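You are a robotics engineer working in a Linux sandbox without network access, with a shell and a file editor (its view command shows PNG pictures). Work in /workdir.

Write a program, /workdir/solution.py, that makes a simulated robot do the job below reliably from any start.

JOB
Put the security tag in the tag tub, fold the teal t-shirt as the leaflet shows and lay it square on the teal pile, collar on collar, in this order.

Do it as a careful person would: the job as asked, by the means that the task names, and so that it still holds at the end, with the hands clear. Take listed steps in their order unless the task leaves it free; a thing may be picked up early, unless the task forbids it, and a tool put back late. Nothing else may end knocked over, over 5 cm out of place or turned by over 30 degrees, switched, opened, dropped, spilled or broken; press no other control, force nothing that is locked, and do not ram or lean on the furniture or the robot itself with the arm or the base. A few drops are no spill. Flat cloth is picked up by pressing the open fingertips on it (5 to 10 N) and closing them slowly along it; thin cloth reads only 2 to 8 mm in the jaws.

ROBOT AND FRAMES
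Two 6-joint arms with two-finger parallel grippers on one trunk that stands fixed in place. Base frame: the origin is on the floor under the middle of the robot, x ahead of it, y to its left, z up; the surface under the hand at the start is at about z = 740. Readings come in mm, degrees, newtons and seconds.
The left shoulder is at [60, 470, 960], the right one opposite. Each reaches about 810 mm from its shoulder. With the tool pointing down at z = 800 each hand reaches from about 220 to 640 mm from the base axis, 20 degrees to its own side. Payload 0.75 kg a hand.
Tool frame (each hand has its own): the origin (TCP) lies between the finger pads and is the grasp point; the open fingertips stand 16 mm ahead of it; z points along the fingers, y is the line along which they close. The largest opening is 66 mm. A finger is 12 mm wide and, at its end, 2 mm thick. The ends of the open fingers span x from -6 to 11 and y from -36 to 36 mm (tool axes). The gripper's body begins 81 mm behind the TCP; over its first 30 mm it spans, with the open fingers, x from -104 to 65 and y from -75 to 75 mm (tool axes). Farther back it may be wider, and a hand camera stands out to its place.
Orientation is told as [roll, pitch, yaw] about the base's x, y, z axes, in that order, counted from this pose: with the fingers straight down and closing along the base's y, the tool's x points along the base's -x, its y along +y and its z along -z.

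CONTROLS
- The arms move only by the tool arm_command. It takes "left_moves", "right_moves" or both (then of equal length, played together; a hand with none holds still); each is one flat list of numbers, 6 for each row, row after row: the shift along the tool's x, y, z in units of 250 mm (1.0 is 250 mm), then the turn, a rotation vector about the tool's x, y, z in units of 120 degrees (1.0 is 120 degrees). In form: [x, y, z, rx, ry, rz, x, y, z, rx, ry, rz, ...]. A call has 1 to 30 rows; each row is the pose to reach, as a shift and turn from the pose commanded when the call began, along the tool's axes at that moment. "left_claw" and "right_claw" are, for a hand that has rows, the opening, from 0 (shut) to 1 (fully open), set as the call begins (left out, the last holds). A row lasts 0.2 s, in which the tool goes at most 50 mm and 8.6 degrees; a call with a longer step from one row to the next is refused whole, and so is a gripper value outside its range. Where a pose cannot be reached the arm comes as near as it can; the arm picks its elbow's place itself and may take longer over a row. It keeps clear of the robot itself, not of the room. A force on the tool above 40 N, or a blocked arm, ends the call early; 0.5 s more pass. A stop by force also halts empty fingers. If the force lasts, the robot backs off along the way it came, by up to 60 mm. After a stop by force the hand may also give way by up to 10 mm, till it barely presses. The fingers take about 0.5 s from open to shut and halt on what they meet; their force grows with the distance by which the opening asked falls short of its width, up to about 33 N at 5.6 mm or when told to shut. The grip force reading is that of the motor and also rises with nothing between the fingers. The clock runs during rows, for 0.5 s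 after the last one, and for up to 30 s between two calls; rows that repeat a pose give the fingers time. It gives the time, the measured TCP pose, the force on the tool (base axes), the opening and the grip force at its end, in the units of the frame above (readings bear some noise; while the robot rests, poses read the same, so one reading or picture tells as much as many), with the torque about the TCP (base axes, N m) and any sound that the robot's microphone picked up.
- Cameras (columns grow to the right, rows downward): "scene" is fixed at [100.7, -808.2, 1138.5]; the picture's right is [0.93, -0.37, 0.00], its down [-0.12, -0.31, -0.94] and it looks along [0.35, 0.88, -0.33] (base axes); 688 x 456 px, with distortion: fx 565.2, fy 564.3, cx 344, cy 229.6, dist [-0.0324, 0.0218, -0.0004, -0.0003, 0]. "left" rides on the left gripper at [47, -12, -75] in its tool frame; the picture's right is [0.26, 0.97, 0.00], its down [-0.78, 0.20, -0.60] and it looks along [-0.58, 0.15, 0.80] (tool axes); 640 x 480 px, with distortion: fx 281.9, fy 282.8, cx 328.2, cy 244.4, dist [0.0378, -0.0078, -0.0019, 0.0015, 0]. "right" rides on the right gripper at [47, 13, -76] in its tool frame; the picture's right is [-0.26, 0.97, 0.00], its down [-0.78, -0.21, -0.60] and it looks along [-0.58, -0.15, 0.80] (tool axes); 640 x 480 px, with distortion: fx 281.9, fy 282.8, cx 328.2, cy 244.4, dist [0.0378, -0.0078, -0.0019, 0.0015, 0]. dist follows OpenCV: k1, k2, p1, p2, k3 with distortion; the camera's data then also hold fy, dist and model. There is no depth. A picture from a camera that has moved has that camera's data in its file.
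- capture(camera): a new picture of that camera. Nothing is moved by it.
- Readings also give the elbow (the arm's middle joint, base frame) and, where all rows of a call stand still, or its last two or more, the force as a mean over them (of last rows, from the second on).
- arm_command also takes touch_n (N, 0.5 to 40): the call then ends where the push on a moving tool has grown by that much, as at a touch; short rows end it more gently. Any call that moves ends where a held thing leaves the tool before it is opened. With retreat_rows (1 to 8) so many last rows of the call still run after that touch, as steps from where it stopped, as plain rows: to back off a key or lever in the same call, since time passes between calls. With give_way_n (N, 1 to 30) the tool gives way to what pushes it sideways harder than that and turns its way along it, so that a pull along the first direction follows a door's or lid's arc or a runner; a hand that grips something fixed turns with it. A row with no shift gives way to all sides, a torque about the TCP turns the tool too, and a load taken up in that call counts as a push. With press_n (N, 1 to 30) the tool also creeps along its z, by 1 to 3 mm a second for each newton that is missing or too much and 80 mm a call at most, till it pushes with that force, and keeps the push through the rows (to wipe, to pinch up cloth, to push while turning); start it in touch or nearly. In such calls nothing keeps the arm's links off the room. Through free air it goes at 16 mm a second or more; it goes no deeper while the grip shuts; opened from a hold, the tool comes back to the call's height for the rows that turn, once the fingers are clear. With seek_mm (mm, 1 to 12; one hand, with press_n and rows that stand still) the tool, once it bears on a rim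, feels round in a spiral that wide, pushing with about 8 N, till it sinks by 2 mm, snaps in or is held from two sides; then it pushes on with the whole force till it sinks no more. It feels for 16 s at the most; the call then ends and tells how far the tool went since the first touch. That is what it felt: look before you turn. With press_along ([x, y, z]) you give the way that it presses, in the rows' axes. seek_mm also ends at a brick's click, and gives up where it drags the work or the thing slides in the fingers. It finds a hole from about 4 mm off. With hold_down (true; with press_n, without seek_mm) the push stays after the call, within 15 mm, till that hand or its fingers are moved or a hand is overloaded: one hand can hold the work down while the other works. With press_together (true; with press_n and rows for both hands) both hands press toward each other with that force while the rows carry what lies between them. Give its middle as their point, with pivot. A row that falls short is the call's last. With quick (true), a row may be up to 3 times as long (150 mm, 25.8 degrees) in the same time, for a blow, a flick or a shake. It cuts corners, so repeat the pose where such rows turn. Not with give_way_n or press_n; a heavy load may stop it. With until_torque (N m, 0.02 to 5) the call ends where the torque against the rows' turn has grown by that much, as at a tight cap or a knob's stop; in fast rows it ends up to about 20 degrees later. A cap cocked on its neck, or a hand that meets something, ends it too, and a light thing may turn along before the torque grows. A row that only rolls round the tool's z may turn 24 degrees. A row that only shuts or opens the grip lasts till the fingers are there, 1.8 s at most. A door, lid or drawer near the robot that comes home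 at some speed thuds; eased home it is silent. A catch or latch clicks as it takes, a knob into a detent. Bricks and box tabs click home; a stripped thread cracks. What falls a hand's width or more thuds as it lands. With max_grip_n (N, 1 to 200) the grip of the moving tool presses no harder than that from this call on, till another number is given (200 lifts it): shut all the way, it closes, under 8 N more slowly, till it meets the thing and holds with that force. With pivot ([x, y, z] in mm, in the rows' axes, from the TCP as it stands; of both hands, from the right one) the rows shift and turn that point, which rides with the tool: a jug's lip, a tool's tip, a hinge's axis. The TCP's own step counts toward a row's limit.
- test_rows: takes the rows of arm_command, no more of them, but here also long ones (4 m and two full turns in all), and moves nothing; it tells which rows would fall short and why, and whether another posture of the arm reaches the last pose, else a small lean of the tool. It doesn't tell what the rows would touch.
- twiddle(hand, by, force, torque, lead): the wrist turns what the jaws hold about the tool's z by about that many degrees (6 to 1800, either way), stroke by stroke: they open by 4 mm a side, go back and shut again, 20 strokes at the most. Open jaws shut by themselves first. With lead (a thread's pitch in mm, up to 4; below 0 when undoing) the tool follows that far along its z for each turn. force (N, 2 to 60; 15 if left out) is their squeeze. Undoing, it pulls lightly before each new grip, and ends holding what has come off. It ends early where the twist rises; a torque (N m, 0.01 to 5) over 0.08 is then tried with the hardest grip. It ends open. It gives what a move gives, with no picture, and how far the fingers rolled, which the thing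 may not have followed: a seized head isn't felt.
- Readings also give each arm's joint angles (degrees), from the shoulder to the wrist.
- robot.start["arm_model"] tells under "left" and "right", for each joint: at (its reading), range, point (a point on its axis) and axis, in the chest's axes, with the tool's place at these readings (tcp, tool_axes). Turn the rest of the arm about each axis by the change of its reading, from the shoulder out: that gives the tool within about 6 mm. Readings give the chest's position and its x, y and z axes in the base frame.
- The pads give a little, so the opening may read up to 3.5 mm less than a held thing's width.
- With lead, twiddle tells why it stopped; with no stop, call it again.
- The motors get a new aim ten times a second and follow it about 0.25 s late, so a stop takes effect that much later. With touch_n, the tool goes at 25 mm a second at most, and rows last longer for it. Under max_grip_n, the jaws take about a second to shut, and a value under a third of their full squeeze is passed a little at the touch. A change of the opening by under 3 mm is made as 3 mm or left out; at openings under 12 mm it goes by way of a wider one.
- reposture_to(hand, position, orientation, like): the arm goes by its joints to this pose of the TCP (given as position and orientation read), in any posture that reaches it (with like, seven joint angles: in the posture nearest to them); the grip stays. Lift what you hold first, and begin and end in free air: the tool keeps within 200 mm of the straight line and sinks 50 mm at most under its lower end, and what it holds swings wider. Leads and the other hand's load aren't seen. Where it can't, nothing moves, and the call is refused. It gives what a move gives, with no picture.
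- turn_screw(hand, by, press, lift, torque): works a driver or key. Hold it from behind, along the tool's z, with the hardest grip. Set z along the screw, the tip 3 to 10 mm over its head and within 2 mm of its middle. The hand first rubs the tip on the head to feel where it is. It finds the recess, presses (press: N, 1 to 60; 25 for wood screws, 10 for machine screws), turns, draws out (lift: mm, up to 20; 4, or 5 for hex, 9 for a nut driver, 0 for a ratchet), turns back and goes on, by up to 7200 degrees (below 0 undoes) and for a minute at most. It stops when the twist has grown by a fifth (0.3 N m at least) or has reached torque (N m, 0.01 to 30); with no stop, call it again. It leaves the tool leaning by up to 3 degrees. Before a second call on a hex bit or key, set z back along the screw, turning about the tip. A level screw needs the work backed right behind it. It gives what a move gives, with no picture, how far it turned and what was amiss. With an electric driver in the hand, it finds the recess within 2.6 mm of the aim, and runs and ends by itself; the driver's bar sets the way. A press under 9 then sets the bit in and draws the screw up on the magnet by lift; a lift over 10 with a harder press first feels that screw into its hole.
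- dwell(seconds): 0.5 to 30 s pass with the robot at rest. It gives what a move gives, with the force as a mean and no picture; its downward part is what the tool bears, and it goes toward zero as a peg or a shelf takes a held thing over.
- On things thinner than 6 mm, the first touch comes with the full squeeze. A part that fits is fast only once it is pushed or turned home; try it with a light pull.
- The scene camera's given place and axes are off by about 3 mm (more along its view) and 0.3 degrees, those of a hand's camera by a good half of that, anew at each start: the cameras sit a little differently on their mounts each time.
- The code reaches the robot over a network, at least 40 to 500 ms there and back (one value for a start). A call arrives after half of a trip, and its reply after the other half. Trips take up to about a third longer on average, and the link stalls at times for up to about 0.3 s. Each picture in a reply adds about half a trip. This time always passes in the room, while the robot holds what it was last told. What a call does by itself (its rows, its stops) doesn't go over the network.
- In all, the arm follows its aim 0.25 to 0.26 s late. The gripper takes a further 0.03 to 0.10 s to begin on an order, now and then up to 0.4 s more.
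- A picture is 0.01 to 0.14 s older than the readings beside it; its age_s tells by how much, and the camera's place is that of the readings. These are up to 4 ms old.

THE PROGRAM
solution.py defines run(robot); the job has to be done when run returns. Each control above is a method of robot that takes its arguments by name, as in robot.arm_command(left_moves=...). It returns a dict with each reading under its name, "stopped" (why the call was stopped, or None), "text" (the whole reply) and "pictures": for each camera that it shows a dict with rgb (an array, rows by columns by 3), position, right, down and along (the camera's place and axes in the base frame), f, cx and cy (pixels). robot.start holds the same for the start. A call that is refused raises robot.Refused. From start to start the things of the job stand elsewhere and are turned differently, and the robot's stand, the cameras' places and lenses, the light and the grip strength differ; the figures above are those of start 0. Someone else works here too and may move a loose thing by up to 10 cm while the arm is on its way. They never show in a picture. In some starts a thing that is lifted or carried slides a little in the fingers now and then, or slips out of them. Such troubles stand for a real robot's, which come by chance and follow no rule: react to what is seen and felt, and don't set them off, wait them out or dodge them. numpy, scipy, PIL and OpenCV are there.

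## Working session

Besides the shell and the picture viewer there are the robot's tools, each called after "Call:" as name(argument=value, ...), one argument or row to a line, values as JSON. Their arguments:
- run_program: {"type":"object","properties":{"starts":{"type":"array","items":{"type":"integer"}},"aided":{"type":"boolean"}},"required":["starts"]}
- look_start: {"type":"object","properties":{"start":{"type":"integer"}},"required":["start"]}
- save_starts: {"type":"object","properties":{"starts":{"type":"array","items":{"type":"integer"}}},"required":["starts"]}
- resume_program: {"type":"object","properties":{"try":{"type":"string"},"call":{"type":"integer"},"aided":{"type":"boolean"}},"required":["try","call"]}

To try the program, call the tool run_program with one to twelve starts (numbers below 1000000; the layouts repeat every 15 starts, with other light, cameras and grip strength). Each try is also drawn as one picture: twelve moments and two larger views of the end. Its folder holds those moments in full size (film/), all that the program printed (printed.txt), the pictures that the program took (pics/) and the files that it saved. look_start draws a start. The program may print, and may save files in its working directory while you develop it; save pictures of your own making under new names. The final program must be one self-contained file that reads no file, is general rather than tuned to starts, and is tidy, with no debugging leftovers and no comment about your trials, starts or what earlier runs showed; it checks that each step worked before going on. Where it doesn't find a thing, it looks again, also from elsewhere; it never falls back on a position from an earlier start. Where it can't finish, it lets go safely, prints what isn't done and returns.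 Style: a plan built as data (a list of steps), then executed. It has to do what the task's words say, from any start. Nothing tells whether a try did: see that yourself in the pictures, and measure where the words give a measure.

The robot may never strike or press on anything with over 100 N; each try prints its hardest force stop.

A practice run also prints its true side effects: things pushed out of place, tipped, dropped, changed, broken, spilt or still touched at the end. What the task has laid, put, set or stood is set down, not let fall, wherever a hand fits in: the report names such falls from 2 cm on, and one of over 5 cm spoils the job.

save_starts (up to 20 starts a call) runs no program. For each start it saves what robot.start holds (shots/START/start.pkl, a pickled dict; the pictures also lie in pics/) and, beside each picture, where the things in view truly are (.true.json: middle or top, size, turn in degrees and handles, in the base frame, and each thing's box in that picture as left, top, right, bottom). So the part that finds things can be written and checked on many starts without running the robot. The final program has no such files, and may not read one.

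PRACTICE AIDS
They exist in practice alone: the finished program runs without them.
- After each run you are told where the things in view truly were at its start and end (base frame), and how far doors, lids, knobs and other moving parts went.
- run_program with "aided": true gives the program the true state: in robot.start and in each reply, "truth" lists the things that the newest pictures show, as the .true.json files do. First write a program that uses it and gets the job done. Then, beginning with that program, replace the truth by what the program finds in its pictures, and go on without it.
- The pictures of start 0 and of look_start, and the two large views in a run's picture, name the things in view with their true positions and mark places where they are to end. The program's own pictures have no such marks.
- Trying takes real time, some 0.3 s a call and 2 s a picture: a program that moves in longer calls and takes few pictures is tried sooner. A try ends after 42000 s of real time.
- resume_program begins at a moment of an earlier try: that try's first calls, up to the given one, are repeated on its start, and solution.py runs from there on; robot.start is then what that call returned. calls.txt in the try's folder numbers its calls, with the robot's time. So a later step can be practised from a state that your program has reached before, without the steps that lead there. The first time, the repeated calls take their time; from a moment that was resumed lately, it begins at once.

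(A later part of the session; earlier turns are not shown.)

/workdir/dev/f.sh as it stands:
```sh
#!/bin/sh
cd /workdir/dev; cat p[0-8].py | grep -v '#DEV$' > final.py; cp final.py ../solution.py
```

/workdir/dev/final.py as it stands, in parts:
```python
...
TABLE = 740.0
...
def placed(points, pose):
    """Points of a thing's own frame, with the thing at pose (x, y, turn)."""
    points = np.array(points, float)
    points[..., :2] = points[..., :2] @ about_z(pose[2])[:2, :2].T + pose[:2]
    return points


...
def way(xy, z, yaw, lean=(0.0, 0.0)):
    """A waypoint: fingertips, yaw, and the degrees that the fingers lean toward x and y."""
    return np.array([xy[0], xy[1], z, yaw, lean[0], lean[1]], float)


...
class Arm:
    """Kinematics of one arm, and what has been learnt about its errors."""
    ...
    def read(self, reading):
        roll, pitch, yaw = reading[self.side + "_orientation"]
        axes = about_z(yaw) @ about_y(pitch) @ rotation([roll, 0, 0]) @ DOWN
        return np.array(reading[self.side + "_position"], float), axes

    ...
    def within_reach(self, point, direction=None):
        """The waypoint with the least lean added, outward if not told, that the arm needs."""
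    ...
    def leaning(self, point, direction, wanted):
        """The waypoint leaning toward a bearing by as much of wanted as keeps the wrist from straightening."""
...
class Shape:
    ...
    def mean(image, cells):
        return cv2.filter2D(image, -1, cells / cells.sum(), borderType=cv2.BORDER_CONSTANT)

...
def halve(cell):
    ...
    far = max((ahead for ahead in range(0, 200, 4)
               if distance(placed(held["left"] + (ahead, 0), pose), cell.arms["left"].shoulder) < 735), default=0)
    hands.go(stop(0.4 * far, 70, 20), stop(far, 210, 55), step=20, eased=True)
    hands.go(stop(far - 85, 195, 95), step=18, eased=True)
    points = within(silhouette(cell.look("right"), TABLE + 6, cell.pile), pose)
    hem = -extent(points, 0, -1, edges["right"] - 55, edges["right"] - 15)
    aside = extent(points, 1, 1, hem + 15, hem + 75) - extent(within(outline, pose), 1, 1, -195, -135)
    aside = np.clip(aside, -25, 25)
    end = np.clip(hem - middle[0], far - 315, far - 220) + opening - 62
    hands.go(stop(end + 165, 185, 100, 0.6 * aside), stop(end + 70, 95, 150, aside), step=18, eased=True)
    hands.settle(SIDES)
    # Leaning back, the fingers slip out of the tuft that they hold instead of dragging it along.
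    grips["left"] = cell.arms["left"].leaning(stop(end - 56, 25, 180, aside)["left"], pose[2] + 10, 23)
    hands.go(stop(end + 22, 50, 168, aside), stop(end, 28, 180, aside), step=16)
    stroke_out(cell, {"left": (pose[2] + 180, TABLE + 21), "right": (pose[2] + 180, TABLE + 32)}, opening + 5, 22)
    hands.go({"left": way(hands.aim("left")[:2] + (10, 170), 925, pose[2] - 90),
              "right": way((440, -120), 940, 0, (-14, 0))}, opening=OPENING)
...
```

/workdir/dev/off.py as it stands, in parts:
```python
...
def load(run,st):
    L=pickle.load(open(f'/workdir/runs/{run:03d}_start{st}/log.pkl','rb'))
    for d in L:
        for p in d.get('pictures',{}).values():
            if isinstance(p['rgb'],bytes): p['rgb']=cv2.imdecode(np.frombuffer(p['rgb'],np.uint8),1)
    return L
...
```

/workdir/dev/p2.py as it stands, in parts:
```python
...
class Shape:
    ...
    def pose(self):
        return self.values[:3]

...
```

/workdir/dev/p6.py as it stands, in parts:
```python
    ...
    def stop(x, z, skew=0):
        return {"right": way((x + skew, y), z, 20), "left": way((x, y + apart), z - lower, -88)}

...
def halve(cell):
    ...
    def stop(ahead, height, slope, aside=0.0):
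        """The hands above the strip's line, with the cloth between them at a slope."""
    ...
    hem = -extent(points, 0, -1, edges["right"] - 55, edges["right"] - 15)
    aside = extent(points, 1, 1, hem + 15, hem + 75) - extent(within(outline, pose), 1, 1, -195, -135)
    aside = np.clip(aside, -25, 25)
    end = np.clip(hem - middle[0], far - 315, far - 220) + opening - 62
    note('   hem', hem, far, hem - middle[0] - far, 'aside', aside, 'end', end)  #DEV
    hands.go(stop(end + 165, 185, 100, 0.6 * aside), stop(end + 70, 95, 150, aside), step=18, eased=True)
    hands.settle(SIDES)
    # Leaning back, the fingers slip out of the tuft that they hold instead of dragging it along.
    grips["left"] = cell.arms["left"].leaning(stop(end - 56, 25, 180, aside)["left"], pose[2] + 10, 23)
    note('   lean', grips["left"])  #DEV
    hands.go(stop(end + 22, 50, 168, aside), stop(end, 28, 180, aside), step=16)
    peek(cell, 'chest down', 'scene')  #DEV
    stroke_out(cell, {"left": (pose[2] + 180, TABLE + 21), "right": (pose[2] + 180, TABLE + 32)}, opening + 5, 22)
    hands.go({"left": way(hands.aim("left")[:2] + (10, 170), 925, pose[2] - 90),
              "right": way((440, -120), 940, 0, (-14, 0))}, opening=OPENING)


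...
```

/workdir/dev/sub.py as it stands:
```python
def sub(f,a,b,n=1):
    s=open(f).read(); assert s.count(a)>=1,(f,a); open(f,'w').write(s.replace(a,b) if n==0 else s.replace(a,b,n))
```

Call:
run_program(
  starts=[510,511,512,513,514,515,516,517,519,520,522,523],
  aided=true,
)

```text
start 510: the program ran to its end; ended at 292 s after 161 calls; force stops 0; side effects: none; picture: runs/070_start510/film.png
truly, at the start (base frame, mm): security tag middle [411.0, 321.0, 751.0], turned -129.0 degrees; tag tub top [371.0, -288.0, 744.0], turned -61.0 degrees; teal t-shirt middle [501.0, 142.0, 744.0], its own corners (two of the hem, then the upper outer ends) [[294.0, 305.0, 745.0], [593.0, 162.0, 747.0], [618.0, -115.0, 743.0], [543.0, 382.0, 741.0]], the middle of its top edge [666.0, 147.0, 742.0], 75% lying open; tag tub middle [371.0, -288.0, 760.0], turned -61.0 degrees
truly, at the end (base frame, mm): security tag middle [376.0, -292.0, 755.0], turned 160.0 degrees; tag tub top [371.0, -288.0, 744.0], turned -61.0 degrees; teal t-shirt middle [601.0, -315.0, 817.0], its own corners (two of the hem, then the upper outer ends) [[655.0, -275.0, 812.0], [683.0, -312.0, 810.0], [687.0, -360.0, 814.0], [620.0, -286.0, 814.0]], the middle of its top edge [698.0, -263.0, 804.0], 28% lying open; folded teal t-shirt middle [605.0, -310.0, 792.0], turned -64.0 degrees; folded teal t-shirt middle [610.0, -314.0, 771.0], turned -63.0 degrees; folded teal t-shirt middle [607.0, -316.0, 750.0], turned -65.0 degrees; tag tub middle [371.0, -288.0, 760.0], turned -61.0 degrees
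Done.

start 511: the program ran to its end; ended at 308 s after 167 calls; force stops 0; side effects: none; picture: runs/070_start511/film.png
truly, at the start (base frame, mm): security tag middle [270.0, 297.0, 751.0], turned 86.0 degrees; tag tub top [343.0, -331.0, 744.0], turned -99.0 degrees; teal t-shirt middle [430.0, 76.0, 744.0], its own corners (two of the hem, then the upper outer ends) [[225.0, 241.0, 746.0], [522.0, 95.0, 747.0], [544.0, -182.0, 743.0], [474.0, 316.0, 741.0]], the middle of its top edge [596.0, 79.0, 742.0], 75% lying open; tag tub middle [343.0, -331.0, 760.0], turned -99.0 degrees
truly, at the end (base frame, mm): security tag middle [343.0, -326.0, 755.0], turned -144.0 degrees; tag tub top [343.0, -331.0, 744.0], turned -99.0 degrees; teal t-shirt middle [560.0, -373.0, 815.0], its own corners (two of the hem, then the upper outer ends) [[623.0, -326.0, 810.0], [643.0, -420.0, 810.0], [613.0, -427.0, 811.0], [604.0, -389.0, 829.0]], the middle of its top edge [671.0, -341.0, 804.0], 31% lying open; folded teal t-shirt middle [564.0, -369.0, 792.0], turned -77.0 degrees; folded teal t-shirt middle [569.0, -362.0, 771.0], turned -76.0 degrees; folded teal t-shirt middle [566.0, -362.0, 750.0], turned -78.0 degrees; tag tub middle [343.0, -331.0, 760.0], turned -99.0 degrees
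Done.

start 512: the program ran to its end; ended at 301 s after 163 calls; force stops 0; side effects: none; picture: runs/070_start512/film.png
truly, at the start (base frame, mm): security tag middle [474.0, 412.0, 751.0], turned 11.0 degrees; tag tub top [327.0, -330.0, 744.0], turned -95.0 degrees; teal t-shirt middle [499.0, 60.0, 744.0], its own corners (two of the hem, then the upper outer ends) [[305.0, 239.0, 746.0], [592.0, 73.0, 747.0], [595.0, -205.0, 742.0], [559.0, 296.0, 741.0]], the middle of its top edge [664.0, 52.0, 742.0], 75% lying open; tag tub middle [327.0, -330.0, 760.0], turned -95.0 degrees; folded teal t-shirt middle [515.0, -421.0, 792.0], turned -88.0 degrees; folded teal t-shirt middle [522.0, -413.0, 771.0], turned -87.0 degrees
truly, at the end (base frame, mm): security tag middle [324.0, -331.0, 755.0], turned 42.0 degrees; tag tub top [327.0, -330.0, 744.0], turned -95.0 degrees; teal t-shirt middle [512.0, -426.0, 816.0], its own corners (two of the hem, then the upper outer ends) [[608.0, -418.0, 817.0], [606.0, -459.0, 812.0], [566.0, -462.0, 811.0], [520.0, -457.0, 834.0]], the middle of its top edge [617.0, -426.0, 813.0], 26% lying open; folded teal t-shirt middle [522.0, -424.0, 792.0], turned -91.0 degrees; folded teal t-shirt middle [529.0, -421.0, 771.0], turned -89.0 degrees; folded teal t-shirt middle [523.0, -423.0, 750.0], turned -90.0 degrees; tag tub middle [327.0, -330.0, 760.0], turned -95.0 degrees
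fold hem and collar together, face up: the right hand cannot reach [409. 108. 765.]
Done.

start 513: the program ran to its end; ended at 280 s after 169 calls; force stops 0; side effects: none; picture: runs/070_start513/film.png
truly, at the start (base frame, mm): security tag middle [327.0, 425.0, 751.0], turned 36.0 degrees; tag tub top [269.0, -329.0, 744.0], turned -92.0 degrees; teal t-shirt middle [442.0, 114.0, 744.0], its own corners (two of the hem, then the upper outer ends) [[229.0, 269.0, 746.0], [533.0, 138.0, 747.0], [569.0, -137.0, 743.0], [474.0, 356.0, 741.0]], the middle of its top edge [607.0, 126.0, 742.0], 75% lying open; tag tub middle [269.0, -329.0, 760.0], turned -92.0 degrees; folded teal t-shirt middle [500.0, -337.0, 792.0], turned -68.0 degrees; folded teal t-shirt middle [503.0, -334.0, 771.0], turned -67.0 degrees; folded teal t-shirt middle [501.0, -340.0, 750.0], turned -69.0 degrees
truly, at the end (base frame, mm): security tag middle [266.0, -333.0, 755.0], turned 43.0 degrees; tag tub top [269.0, -329.0, 744.0], turned -92.0 degrees; teal t-shirt middle [497.0, -343.0, 816.0], its own corners (two of the hem, then the upper outer ends) [[548.0, -309.0, 811.0], [584.0, -370.0, 807.0], [554.0, -385.0, 815.0], [540.0, -371.0, 828.0]], the middle of its top edge [607.0, -303.0, 804.0], 29% lying open; folded teal t-shirt middle [506.0, -337.0, 792.0], turned -72.0 degrees; folded teal t-shirt middle [509.0, -334.0, 771.0], turned -70.0 degrees; folded teal t-shirt middle [506.0, -335.0, 750.0], turned -71.0 degrees; tag tub middle [269.0, -329.0, 760.0], turned -92.0 degrees
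Done.

start 514: the program ran to its end; ended at 289 s after 169 calls; force stops 0; side effects: none; picture: runs/070_start514/film.png
truly, at the start (base frame, mm): security tag middle [334.0, 396.0, 751.0], turned -28.0 degrees; tag tub top [350.0, -366.0, 744.0], turned -91.0 degrees; teal t-shirt middle [464.0, 99.0, 744.0], its own corners (two of the hem, then the upper outer ends) [[240.0, 238.0, 746.0], [554.0, 129.0, 747.0], [609.0, -143.0, 743.0], [479.0, 343.0, 741.0]], the middle of its top edge [628.0, 122.0, 742.0], 75% lying open; tag tub middle [350.0, -366.0, 760.0], turned -91.0 degrees
truly, at the end (base frame, mm): security tag middle [346.0, -367.0, 755.0], turned 45.0 degrees; tag tub top [350.0, -366.0, 744.0], turned -91.0 degrees; teal t-shirt middle [557.0, -359.0, 817.0], its own corners (two of the hem, then the upper outer ends) [[620.0, -321.0, 813.0], [643.0, -376.0, 819.0], [626.0, -427.0, 814.0], [592.0, -385.0, 832.0]], the middle of its top edge [662.0, -331.0, 804.0], 28% lying open; folded teal t-shirt middle [565.0, -354.0, 792.0], turned -76.0 degrees; folded teal t-shirt middle [569.0, -348.0, 771.0], turned -74.0 degrees; folded teal t-shirt middle [565.0, -349.0, 750.0], turned -75.0 degrees; tag tub middle [350.0, -366.0, 760.0], turned -91.0 degrees
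Done.

start 515: the program ran to its end; ended at 283 s after 162 calls; force stops 0; side effects: none; picture: runs/070_start515/film.png
truly, at the start (base frame, mm): security tag middle [388.0, 349.0, 751.0], turned -172.0 degrees; tag tub top [242.0, -412.0, 744.0], turned -84.0 degrees; teal t-shirt middle [414.0, 80.0, 744.0], its own corners (two of the hem, then the upper outer ends) [[212.0, 250.0, 746.0], [506.0, 97.0, 747.0], [522.0, -181.0, 743.0], [463.0, 318.0, 741.0]], the middle of its top edge [579.0, 79.0, 742.0], 75% lying open; folded teal t-shirt middle [447.0, -402.0, 792.0], turned -76.0 degrees; folded teal t-shirt middle [452.0, -393.0, 771.0], turned -75.0 degrees; folded teal t-shirt middle [449.0, -399.0, 750.0], turned -77.0 degrees; tag tub middle [242.0, -412.0, 760.0], turned -84.0 degrees; folding leaflet middle [738.0, -92.0, 873.0], turned -89.0 degrees
truly, at the end (base frame, mm): security tag middle [241.0, -413.0, 755.0], turned 138.0 degrees; tag tub top [242.0, -412.0, 744.0], turned -84.0 degrees; teal t-shirt middle [457.0, -409.0, 815.0], its own corners (two of the hem, then the upper outer ends) [[527.0, -357.0, 824.0], [537.0, -441.0, 813.0], [525.0, -443.0, 812.0], [503.0, -432.0, 826.0]], the middle of its top edge [564.0, -390.0, 804.0], 28% lying open; folded teal t-shirt middle [461.0, -401.0, 792.0], turned -80.0 degrees; folded teal t-shirt middle [466.0, -392.0, 771.0], turned -78.0 degrees; folded teal t-shirt middle [462.0, -394.0, 750.0], turned -79.0 degrees; tag tub middle [242.0, -412.0, 760.0], turned -84.0 degrees
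Done.

start 516: the program ran to its end; ended at 282 s after 175 calls; force stops 0; side effects: none; picture: runs/070_start516/film.png
truly, at the start (base frame, mm): security tag middle [329.0, 346.0, 751.0], turned -101.0 degrees; tag tub top [282.0, -323.0, 744.0], turned -103.0 degrees; teal t-shirt middle [478.0, 105.0, 744.0], its own corners (two of the hem, then the upper outer ends) [[244.0, 227.0, 746.0], [564.0, 141.0, 747.0], [640.0, -126.0, 743.0], [474.0, 349.0, 741.0]], the middle of its top edge [639.0, 140.0, 742.0], 75% lying open; tag tub middle [282.0, -323.0, 760.0], turned -103.0 degrees; folded teal t-shirt middle [491.0, -322.0, 792.0], turned -93.0 degrees; folded teal t-shirt middle [497.0, -319.0, 771.0], turned -92.0 degrees; folded teal t-shirt middle [491.0, -327.0, 750.0], turned -94.0 degrees
truly, at the end (base frame, mm): security tag middle [277.0, -323.0, 755.0], turned 31.0 degrees; tag tub top [282.0, -323.0, 744.0], turned -103.0 degrees; teal t-shirt middle [484.0, -321.0, 816.0], its own corners (two of the hem, then the upper outer ends) [[553.0, -319.0, 818.0], [557.0, -379.0, 810.0], [515.0, -393.0, 814.0], [517.0, -354.0, 831.0]], the middle of its top edge [597.0, -324.0, 804.0], 28% lying open; folded teal t-shirt middle [490.0, -323.0, 792.0], turned -96.0 degrees; folded teal t-shirt middle [495.0, -323.0, 771.0], turned -94.0 degrees; folded teal t-shirt middle [492.0, -325.0, 750.0], turned -95.0 degrees; tag tub middle [282.0, -323.0, 760.0], turned -103.0 degrees
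Done.

start 517: the program ran to its end; ended at 288 s after 167 calls; force stops 0; side effects: none; picture: runs/070_start517/film.png
truly, at the start (base frame, mm): security tag middle [335.0, 352.0, 751.0], turned 105.0 degrees; tag tub top [326.0, -330.0, 744.0], turned -89.0 degrees; teal t-shirt middle [489.0, 132.0, 744.0], its own corners (two of the hem, then the upper outer ends) [[277.0, 289.0, 746.0], [581.0, 155.0, 747.0], [613.0, -121.0, 742.0], [524.0, 374.0, 741.0]], the middle of its top edge [654.0, 142.0, 742.0], 75% lying open; tag tub middle [326.0, -330.0, 760.0], turned -89.0 degrees; folded teal t-shirt middle [558.0, -319.0, 792.0], turned -107.0 degrees; folded teal t-shirt middle [563.0, -319.0, 771.0], turned -106.0 degrees; folded teal t-shirt middle [556.0, -321.0, 750.0], turned -109.0 degrees
truly, at the end (base frame, mm): security tag middle [329.0, -337.0, 755.0], turned 136.0 degrees; teal t-shirt middle [560.0, -330.0, 815.0], its own corners (two of the hem, then the upper outer ends) [[612.0, -327.0, 811.0], [607.0, -405.0, 810.0], [607.0, -427.0, 809.0], [601.0, -370.0, 825.0]], the middle of its top edge [678.0, -353.0, 801.0], 30% lying open; folded teal t-shirt middle [563.0, -326.0, 792.0], turned -106.0 degrees; folded teal t-shirt middle [568.0, -329.0, 771.0], turned -106.0 degrees; folded teal t-shirt middle [564.0, -325.0, 750.0], turned -103.0 degrees; tag tub middle [326.0, -330.0, 760.0], turned -89.0 degrees
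Done.

start 519: the program ran to its end; ended at 301 s after 170 calls; force stops 0; side effects: none; picture: runs/070_start519/film.png
truly, at the start (base frame, mm): security tag middle [346.0, 301.0, 751.0], turned -79.0 degrees; tag tub top [260.0, -351.0, 744.0], turned -85.0 degrees; teal t-shirt middle [431.0, 35.0, 744.0], its own corners (two of the hem, then the upper outer ends) [[229.0, 204.0, 746.0], [524.0, 52.0, 747.0], [540.0, -226.0, 743.0], [481.0, 274.0, 741.0]], the middle of its top edge [597.0, 34.0, 742.0], 75% lying open; folded teal t-shirt middle [468.0, -371.0, 792.0], turned -71.0 degrees; folded teal t-shirt middle [472.0, -365.0, 771.0], turned -70.0 degrees; tag tub middle [260.0, -351.0, 760.0], turned -85.0 degrees; folded teal t-shirt middle [469.0, -371.0, 750.0], turned -73.0 degrees; folding leaflet middle [708.0, 44.0, 873.0], turned -89.0 degrees
truly, at the end (base frame, mm): security tag middle [257.0, -347.0, 755.0], turned -41.0 degrees; tag tub top [260.0, -351.0, 744.0], turned -85.0 degrees; teal t-shirt middle [473.0, -372.0, 816.0], its own corners (two of the hem, then the upper outer ends) [[527.0, -339.0, 812.0], [550.0, -403.0, 810.0], [539.0, -445.0, 813.0], [483.0, -316.0, 811.0]], the middle of its top edge [588.0, -337.0, 803.0], 29% lying open; folded teal t-shirt middle [479.0, -368.0, 792.0], turned -75.0 degrees; folded teal t-shirt middle [482.0, -363.0, 771.0], turned -73.0 degrees; folded teal t-shirt middle [480.0, -363.0, 750.0], turned -75.0 degrees; tag tub middle [260.0, -351.0, 760.0], turned -85.0 degrees; folding leaflet middle [708.0, 44.0, 873.0], turned -89.0 degrees
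Done.

start 520: the program ran to its end; ended at 323 s after 164 calls; force stops 0; side effects: none; picture: runs/070_start520/film.png
truly, at the start (base frame, mm): security tag middle [419.0, 319.0, 751.0], turned -7.0 degrees; tag tub top [305.0, -334.0, 744.0], turned -117.0 degrees; teal t-shirt middle [434.0, -29.0, 744.0], its own corners (two of the hem, then the upper outer ends) [[224.0, 129.0, 746.0], [526.0, -6.0, 747.0], [557.0, -283.0, 743.0], [470.0, 212.0, 741.0]], the middle of its top edge [600.0, -20.0, 742.0], 75% lying open; tag tub middle [305.0, -334.0, 760.0], turned -117.0 degrees; folding leaflet middle [748.0, -9.0, 873.0], turned -91.0 degrees
truly, at the end (base frame, mm): security tag middle [297.0, -334.0, 755.0], turned 18.0 degrees; tag tub top [305.0, -334.0, 744.0], turned -117.0 degrees; teal t-shirt middle [514.0, -467.0, 816.0], its own corners (two of the hem, then the upper outer ends) [[602.0, -474.0, 811.0], [595.0, -524.0, 820.0], [562.0, -513.0, 812.0], [522.0, -505.0, 828.0]], the middle of its top edge [615.0, -487.0, 808.0], 26% lying open; folded teal t-shirt middle [522.0, -470.0, 792.0], turned -99.0 degrees; folded teal t-shirt middle [527.0, -474.0, 771.0], turned -98.0 degrees; folded teal t-shirt middle [523.0, -475.0, 750.0], turned -99.0 degrees; tag tub middle [305.0, -334.0, 760.0], turned -117.0 degrees
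fold hem and collar together, face up: the right hand cannot reach [428. 109. 765.]
Done.

start 522: the program ran to its end; ended at 378 s after 174 calls; force stops 0; side effects: none; picture: runs/070_start522/film.png
truly, at the start (base frame, mm): security tag middle [410.0, 323.0, 751.0], turned 26.0 degrees; tag tub top [264.0, -344.0, 744.0], turned -95.0 degrees; teal t-shirt middle [431.0, 1.0, 744.0], its own corners (two of the hem, then the upper outer ends) [[221.0, 162.0, 745.0], [522.0, 23.0, 747.0], [551.0, -254.0, 743.0], [469.0, 242.0, 741.0]], the middle of its top edge [596.0, 8.0, 742.0], 75% lying open; tag tub middle [264.0, -344.0, 760.0], turned -95.0 degrees
truly, at the end (base frame, mm): security tag middle [258.0, -346.0, 755.0], turned 43.0 degrees; tag tub top [264.0, -344.0, 744.0], turned -95.0 degrees; teal t-shirt middle [482.0, -480.0, 815.0], its own corners (two of the hem, then the upper outer ends) [[549.0, -443.0, 812.0], [571.0, -515.0, 812.0], [546.0, -561.0, 816.0], [525.0, -496.0, 823.0]], the middle of its top edge [593.0, -449.0, 804.0], 29% lying open; folded teal t-shirt middle [494.0, -476.0, 792.0], turned -76.0 degrees; folded teal t-shirt middle [498.0, -470.0, 771.0], turned -75.0 degrees; folded teal t-shirt middle [495.0, -470.0, 750.0], turned -76.0 degrees; tag tub middle [264.0, -344.0, 760.0], turned -95.0 degrees
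Done.

start 523: the program ran to its end; ended at 321 s after 174 calls; force stops 0; side effects: none; picture: runs/070_start523/film.png
truly, at the start (base frame, mm): security tag middle [369.0, 287.0, 751.0], turned -70.0 degrees; teal t-shirt middle [419.0, 25.0, 744.0], its own corners (two of the hem, then the upper outer ends) [[209.0, 185.0, 746.0], [510.0, 47.0, 747.0], [539.0, -230.0, 743.0], [457.0, 266.0, 741.0]], the middle of its top edge [584.0, 33.0, 742.0], 76% lying open; folded teal t-shirt middle [460.0, -386.0, 792.0], turned -95.0 degrees; folded teal t-shirt middle [465.0, -384.0, 771.0], turned -94.0 degrees; folded teal t-shirt middle [459.0, -392.0, 750.0], turned -97.0 degrees; tag tub middle [227.0, -449.0, 760.0], turned -94.0 degrees
truly, at the end (base frame, mm): security tag middle [217.0, -450.0, 755.0], turned 46.0 degrees; tag tub top [227.0, -449.0, 744.0], turned -94.0 degrees; teal t-shirt middle [455.0, -393.0, 815.0], its own corners (two of the hem, then the upper outer ends) [[550.0, -368.0, 811.0], [530.0, -462.0, 811.0], [509.0, -477.0, 822.0], [476.0, -414.0, 808.0]], the middle of its top edge [563.0, -401.0, 804.0], 29% lying open; folded teal t-shirt middle [462.0, -391.0, 792.0], turned -98.0 degrees; folded teal t-shirt middle [467.0, -395.0, 771.0], turned -97.0 degrees; folded teal t-shirt middle [463.0, -396.0, 750.0], turned -98.0 degrees; tag tub middle [227.0, -449.0, 760.0], turned -94.0 degrees
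fold hem and collar together, face up: the right hand cannot reach [427. 100. 765.]
Done.
```

```bash
cd /workdir/dev; PYTHONPATH=. python3 - <<'E'
from sub import sub
sub('p6.py','''    grips["left"] = cell.arms["left"].leaning(stop(end - 56, 25, 180, aside)["left"], pose[2] + 10, 23)
''','''    last = np.r_[placed(held["left"] + (end - 56, aside), pose), TABLE + 25, grips["left"][3:]]
    grips["left"] = cell.arms["left"].leaning(last, pose[2] + 10, 23)
''')
E
./f.sh; python3 s16.py ov_end 6 $(for s in 510 511 512 513 514 515 516 517 519 520 522 523; do echo 70:$s; done); grep -hE '   (print|lean|packet)' ../runs/070*/notes.txt | awk '/lean/{printf "\n"} {printf "%s |", $0}' | tr -s ' ' | sed -E 's/([0-9]\.[0-9])[0-9]+/\1/g' | cut -d'|' -f1,2,5,6
```

```text
510 ov end [-99 -87] [110 -99] [94 90] [-105   81] neck [104.   1.] W 189 top 40.0 pile [ 605 -310   26] low [-1. -6. -1.]
511 ov end [-104  -84] [108 -91] [103  98] [-102   96] neck [111.   3.] W 189 top 37.0 pile [ 564 -369   13] low [ 4.  6. -1.]
512 ov end [-108  -87] [ 81 -93] [82 91] [-105   84] neck [95. -0.] W 184 top 37.0 pile [ 522 -424   -1] low [1. 1. 1.]
513 ov end [-110  -82] [107 -94] [99 86] [-110   87] neck [107.   1.] W 181 top 34.0 pile [ 506 -337   18] low [1. 2. 1.]
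514 ov end [-104  -87] [103 -92] [94 95] [-105   92] neck [100.  -1.] W 187 top 39.0 pile [ 565 -354   14] low [1. 5. 1.]
515 ov end [-105  -88] [113 -87] [95 93] [-105   85] neck [103.  -7.] W 181 top 36.0 pile [ 461 -401   10] low [2. 7. 1.]
516 ov end [-102  -85] [107 -85] [ 96 101] [-98  94] neck [107.  10.] W 186 top 38.0 pile [ 490 -323   -6] low [ 2. -2.  1.]
517 ov end [-102  -88] [116 -97] [113  93] [-99  88] neck [118.   6.] W 189 top 34.0 pile [ 563 -326  -16] low [1. 1. 3.]
519 ov end [-108  -81] [114 -86] [103  95] [-110   87] neck [113.   2.] W 181 top 36.0 pile [ 479 -368   15] low [2. 5. 0.]
520 ov end [-104  -79] [ 96 -85] [85 92] [-101   90] neck [95. -2.] W 177 top 40.0 pile [ 522 -470   -9] low [ 2. -5.  0.]
522 ov end [-112  -84] [101 -89] [91 95] [-113   90] neck [103.   2.] W 184 top 34.0 pile [ 494 -476   14] low [2. 6. 0.]
523 ov end [-108  -88] [ 97 -95] [ 79 101] [-101   90] neck [101.   4.] W 196 top 39.0 pile [ 462 -391   -8] low [ 2. -5.  0.]

 lean [ 273.1 94.6 765. -183.7 -0.6 -21.9] | packet [328.3 -40.4 86.4] 215.9 [179.4 175.3] 928.0 | print 88 [-18.2 6.7] |
 lean [ 249.7 108.6 765. -182.6 -0.3 -20.8] | packet [318.8 -26.9 89.7] 213.8 [163.1 176. ] 1104.0 | print 82 [-18.5 6.9] | packet [337.4 -60.5 91.7] 201.0 [178.3 183.7] 656.0 
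 lean [ 272.8 104.8 765. -184.1 -0.8 -20.9] | packet [325.7 -28.5 89.5] 219.0 [178. 183.8] 1040.0 | print 104 [-19.2 -1.1] |
 lean [ 276.3 99.7 765. -184.9 -1.1 -21.9] | packet [327. -36.5 79.6] 218.5 [166.8 176.6] 304.0 | print 92 [-23.2 4.5] |
 lean [ 279.9 94.8 765. -183. -0.6 -19.9] | packet [342. -37.5 90. ] 220.9 [180. 180.] 896.0 | print 82 [-23.8 -4.7] |
 lean [ 278.4 98.3 765. -183.7 -0.5 -22.9] | packet [327.2 -31.9 84.4] 218.2 [168.9 173.3] 848.0 | print 77 [-22.6 13. ] |
 lean [ 272.9 110.7 765. -181.4 -0. -19.8] | packet [341.9 -19.5 89.1] 233.0 [185.7 170.5] 928.0 | print 81 [-15. 8.7] |
 lean [ 293.9 103.8 765. -183.8 -0.5 -22.9] | packet [344.3 -33.1 88.9] 224.4 [181.9 181.7] 560.0 | print 91 [-15.9 7.4] | packet [355.1 -65.5 93.3] 203.2 [181.5 179.4] 976.0 
 lean [ 289.4 105.2 765. -185.4 -1.3 -20.9] | packet [334.7 -38.1 88.4] 226.6 [179.4 184.3] 704.0 | print 70 [-33.3 5.7] | packet [346.8 -64.5 91.2] 200.7 [184.1 179.8] 944.0 
```

View /workdir/dev/z.png

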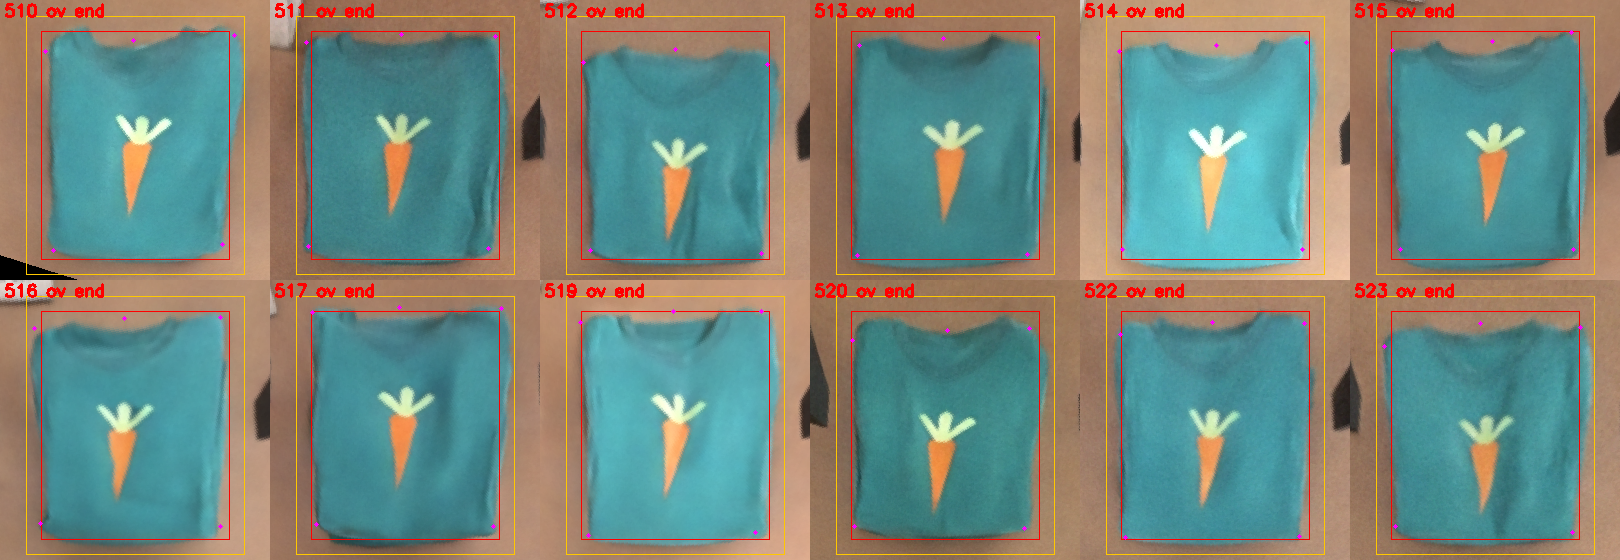

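```bash
cd /workdir/dev; python3 s16.py ov_end 6 $(ls -d ../runs/056_* | sed -e 's/.*runs\/0//' -e 's/_start/:/') | cut -c1-95; cat > s28.py <<'E'
from off import *
import final as F
R={}
for a in sys.argv[1:]:
    run,st=map(int,a.split(':')); L=pickle.load(open(f'/workdir/runs/{run:03d}_start{st}/log.pkl','rb'))
    for d in L:
        for t in d.get('truth',[]):
            if 'own_corners' in t: T=t
        if 'ov packet' in d.get('tags',[]):
            c=np.array(T['corners'],float)[:,:2]; m=c.mean(0); c=c[np.argsort(np.arctan2(*(c-m).T[::-1]))]
            R.setdefault(run,[]).append([np.linalg.norm(c[3]-c[0]),np.linalg.norm(c[2]-c[1]),T['neck'][1]-(c[0,1]+c[1,1])/2,c[3,1]-c[2,1],c[0,1]-c[1,1],T['neck'][0]-m[0]]); break
for r,v in R.items(): print(r,'left len, right len, neck len, front l-r, back l-r, neck x\n',np.mean(v,0),np.std(v,0))
E
python3 s28.py $(ls -d ../runs/056_* ../runs/070_* | grep -vE '512|520|523' | sed -e 's/.*runs\/0//' -e 's/_start/:/')
```

```text
60 ov end [-115  -76] [105 -93] [100  89] [-106   88] neck [109. -16.] W 182 top 34.0 pile [ 60
61 ov end [-102  -88] [110 -93] [ 90 102] [-106   90] neck [107.   4.] W 195 top 37.0 pile [ 57
62 ov end [-107  -90] [113 -89] [104  93] [-106   85] neck [113.  -5.] W 183 top 37.0 pile [ 51
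63 ov end [-119  -79] [103 -96] [115  62] [-99  88] neck [108. -31.] W 184 top 32.0 pile [ 503 
64 ov end [-117  -80] [  93 -100] [105  78] [-100   85] neck [108. -25.] W 184 top 36.0 pile [ 
65 ov end [-102  -97] [ 107 -101] [97 99] [-100   90] neck [116. -15.] W 200 top 34.0 pile [ 46
66 ov end [-104  -88] [109 -93] [104  96] [-105   80] neck [115.  -8.] W 190 top 33.0 pile [ 49
67 ov end [-119  -76] [  82 -108] [105  80] [-104   77] neck [ 98. -37.] W 188 top 34.0 pile [ 
68 ov end [-118  -75] [  89 -108] [108  79] [-101   87] neck [110. -10.] W 194 top 39.0 pile [ 
72 ov end [-116  -88] [ 96 -92] [96 97] [-106   91] neck [104. -18.] W 188 top 35.0 pile [ 494 
73 ov end [-104  -90] [116 -78] [ 89 103] [-110   90] neck [113.   4.] W 194 top 33.0 pile [ 45
74 ov end [-108  -94] [113 -96] [ 87 106] [-98  84] neck [113. -13.] W 201 top 33.0 pile [ 468 
56 left len, right len, neck len, front l-r, back l-r, neck x
 [211.1 218.  214.   -1.    6.4   6.7] [ 5.7  6.6  3.4  9.6  7.1 11.2]
70 left len, right len, neck len, front l-r, back l-r, neck x
 [208.4 212.6 206.1   3.    8.6  12. ] [ 7.8  9.1  7.1 11.1 14.3  6.3]
```

```bash
cd /workdir/dev; python3 - <<'E'
import pickle, final as S, numpy as np
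np.set_printoptions(precision=0,suppress=True)
L=pickle.load(open('../runs/067_start417/log.pkl','rb'))
a=S.Arm('right',L[0])
for x in (390,410,430,450):
    out=[]
    for y in range(30,100,8):
        try:
            p=a.within_reach(S.way((x,y),768,-3,(-15,0)),90)
        except S.Trouble: out.append((y,'no lay')); continue
        try:
            q=[a.within_reach(p+[4,f,4+u,0,0,0]) for f,u in ((51,0),(56,70))]; out.append((y,int(p[5]),int(q[0][5])))
        except S.Trouble: out.append((y,int(p[5]),'no stroke'))
    print(x,out)
E
for d in ../runs/056_* ../runs/070_*; do grep -B4 'chest down' $d/notes.txt | grep ' r n=' | tail -1 | sed -e 's/.*at=//' -e 's/miss.*//' | tr -s ' ' | tr '\n' ' '; done
```

```text
390 [(30, 13, 23), (38, 15, 26), (46, 18, 28), (54, 20, 30), (62, 22, 33), (70, 25, 36), (78, 27, 40), (86, 30, 43), (94, 33, 48)]
410 [(30, 18, 28), (38, 20, 30), (46, 23, 33), (54, 25, 37), (62, 28, 40), (70, 31, 44), (78, 34, 48), (86, 38, 53), (94, 42, 64)]
430 [(30, 24, 34), (38, 27, 37), (46, 30, 40), (54, 33, 44), (62, 36, 49), (70, 40, 55), (78, 45, 'no stroke'), (86, 'no lay'), (94, 'no lay')]
450 [(30, 31, 42), (38, 35, 46), (46, 39, 51), (54, 43, 59), (62, 51, 'no stroke'), (70, 'no lay'), (78, 'no lay'), (86, 'no lay'), (94, 'no lay')]
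[416.4 43.5 767.3 -2.7 -15.1 25. ]  [413.3 41.4 763.5 -3.6 -15. 23.3]  [417.1 59. 763.9 -1.5 -15.6 31.1]  [394.4 44.7 768.8 -4.9 -15.3 18.3]  [419.4 55.9 765.5 -2.4 -15.1 29.1]  [406.9 35.1 762.5 -3.9 -15.8 19.8]  [409.3 46. 768.1 -2.2 -15.1 22.3]  [398.5 72.3 767. 4.5 -15.1 28.1]  [403.8 71.8 765.7 -0.7 -15.8 30.4]  [416.5 45. 765.8 -5.1 -14.9 25.5]  [408.3 42.9 765.5 -3.2 -15.5 21.4]  [422.4 51.3 768.8 -1.7 -15. 28.1]  [403.4 37.5 767.4 -3.6 -15.1 19.7]  [384.6 44. 769.1 -2.5 -14.4 15.3]  [389.1 49.3 767. -4.1 -15.1 18.8]  [402.9 35.6 767.5 -4.9 -14.6 17.3]  [408.8 44.6 763.1 -2.8 -15.4 22.3]  [395.6 36.4 765.6 -3.9 -14.9 16.1]  [405.1 55.7 767.3 -1.6 -14.9 23.9]  [414.9 33.9 765.8 -3.9 -14.9 21.7]  [403.2 38.5 763.6 -5.5 -15.2 19.8]  
```

```bash
cd /workdir/dev; PYTHONPATH=. python3 - <<'E'
from sub import sub
sub('p6.py','+ opening - 62','+ opening - 67')
E
./f.sh; cp final.py final_071.py; diff final_062.py final.py; grep -nE '\bK\(|note\(|peek\(|\btag\(' ../solution.py; awk 'length>120' ../solution.py; python3 -c "import ast;ast.parse(open('/workdir/solution.py').read())"
```

```text
293c293,294
<                  "pale": (cool > 0.1) & (cool < 0.6) & (yellow < 0.2) & (green > -0.4)}
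---
>                  "pale": (cool > 0.1) & (cool < 0.6) & (yellow < 0.2) & (green > -0.4),
>                  "warm": cool < 0.35}
575a577
> CHEST_PRINT = (-42, 3)  # where the shirts of the pile have it
995c997
<     end = np.clip(hem - middle[0], far - 315, far - 220) + opening - 62
---
>     end = np.clip(hem - middle[0], far - 315, far - 220) + opening - 67
997a1000,1002
>     # Leaning back, the fingers slip out of the tuft that they hold instead of dragging it along.
>     last = np.r_[placed(held["left"] + (end - 56, aside), pose), TABLE + 25, grips["left"][3:]]
>     grips["left"] = cell.arms["left"].leaning(last, pose[2] + 10, 23)
999,1001c1004,1006
<     stroke_out(cell, {"left": (pose[2] + 180, TABLE + 25), "right": (pose[2] + 180, TABLE + 32)},
<                opening + 5, 22)
<     hands.go({"left": hands.aim("left") + [10, 170, 90, 0, 0, 0], "right": way((440, -120), 940, 0, (-14, 0))})
---
>     stroke_out(cell, {"left": (pose[2] + 180, TABLE + 21), "right": (pose[2] + 180, TABLE + 32)}, opening + 5, 22)
>     hands.go({"left": way(hands.aim("left")[:2] + (10, 170), 925, pose[2] - 90),
>               "right": way((440, -120), 940, 0, (-14, 0))}, opening=OPENING)
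1217a1223,1226
>     chest = footprint(placed(rounded_box(160, 120, 8, [(0, 0)]), cell.pile.pose))
>     spots = within(MAP[chest * sightings(cell.views, ["warm"], PILE_TOP + 20) > 0], cell.pile.pose)
>     require(len(spots) * CELL ** 2 > 400, "the shirt does not lie face up")
>     require(distance(spots.mean(axis=0), CHEST_PRINT) < 45, "the chest of the shirt lies askew")
```

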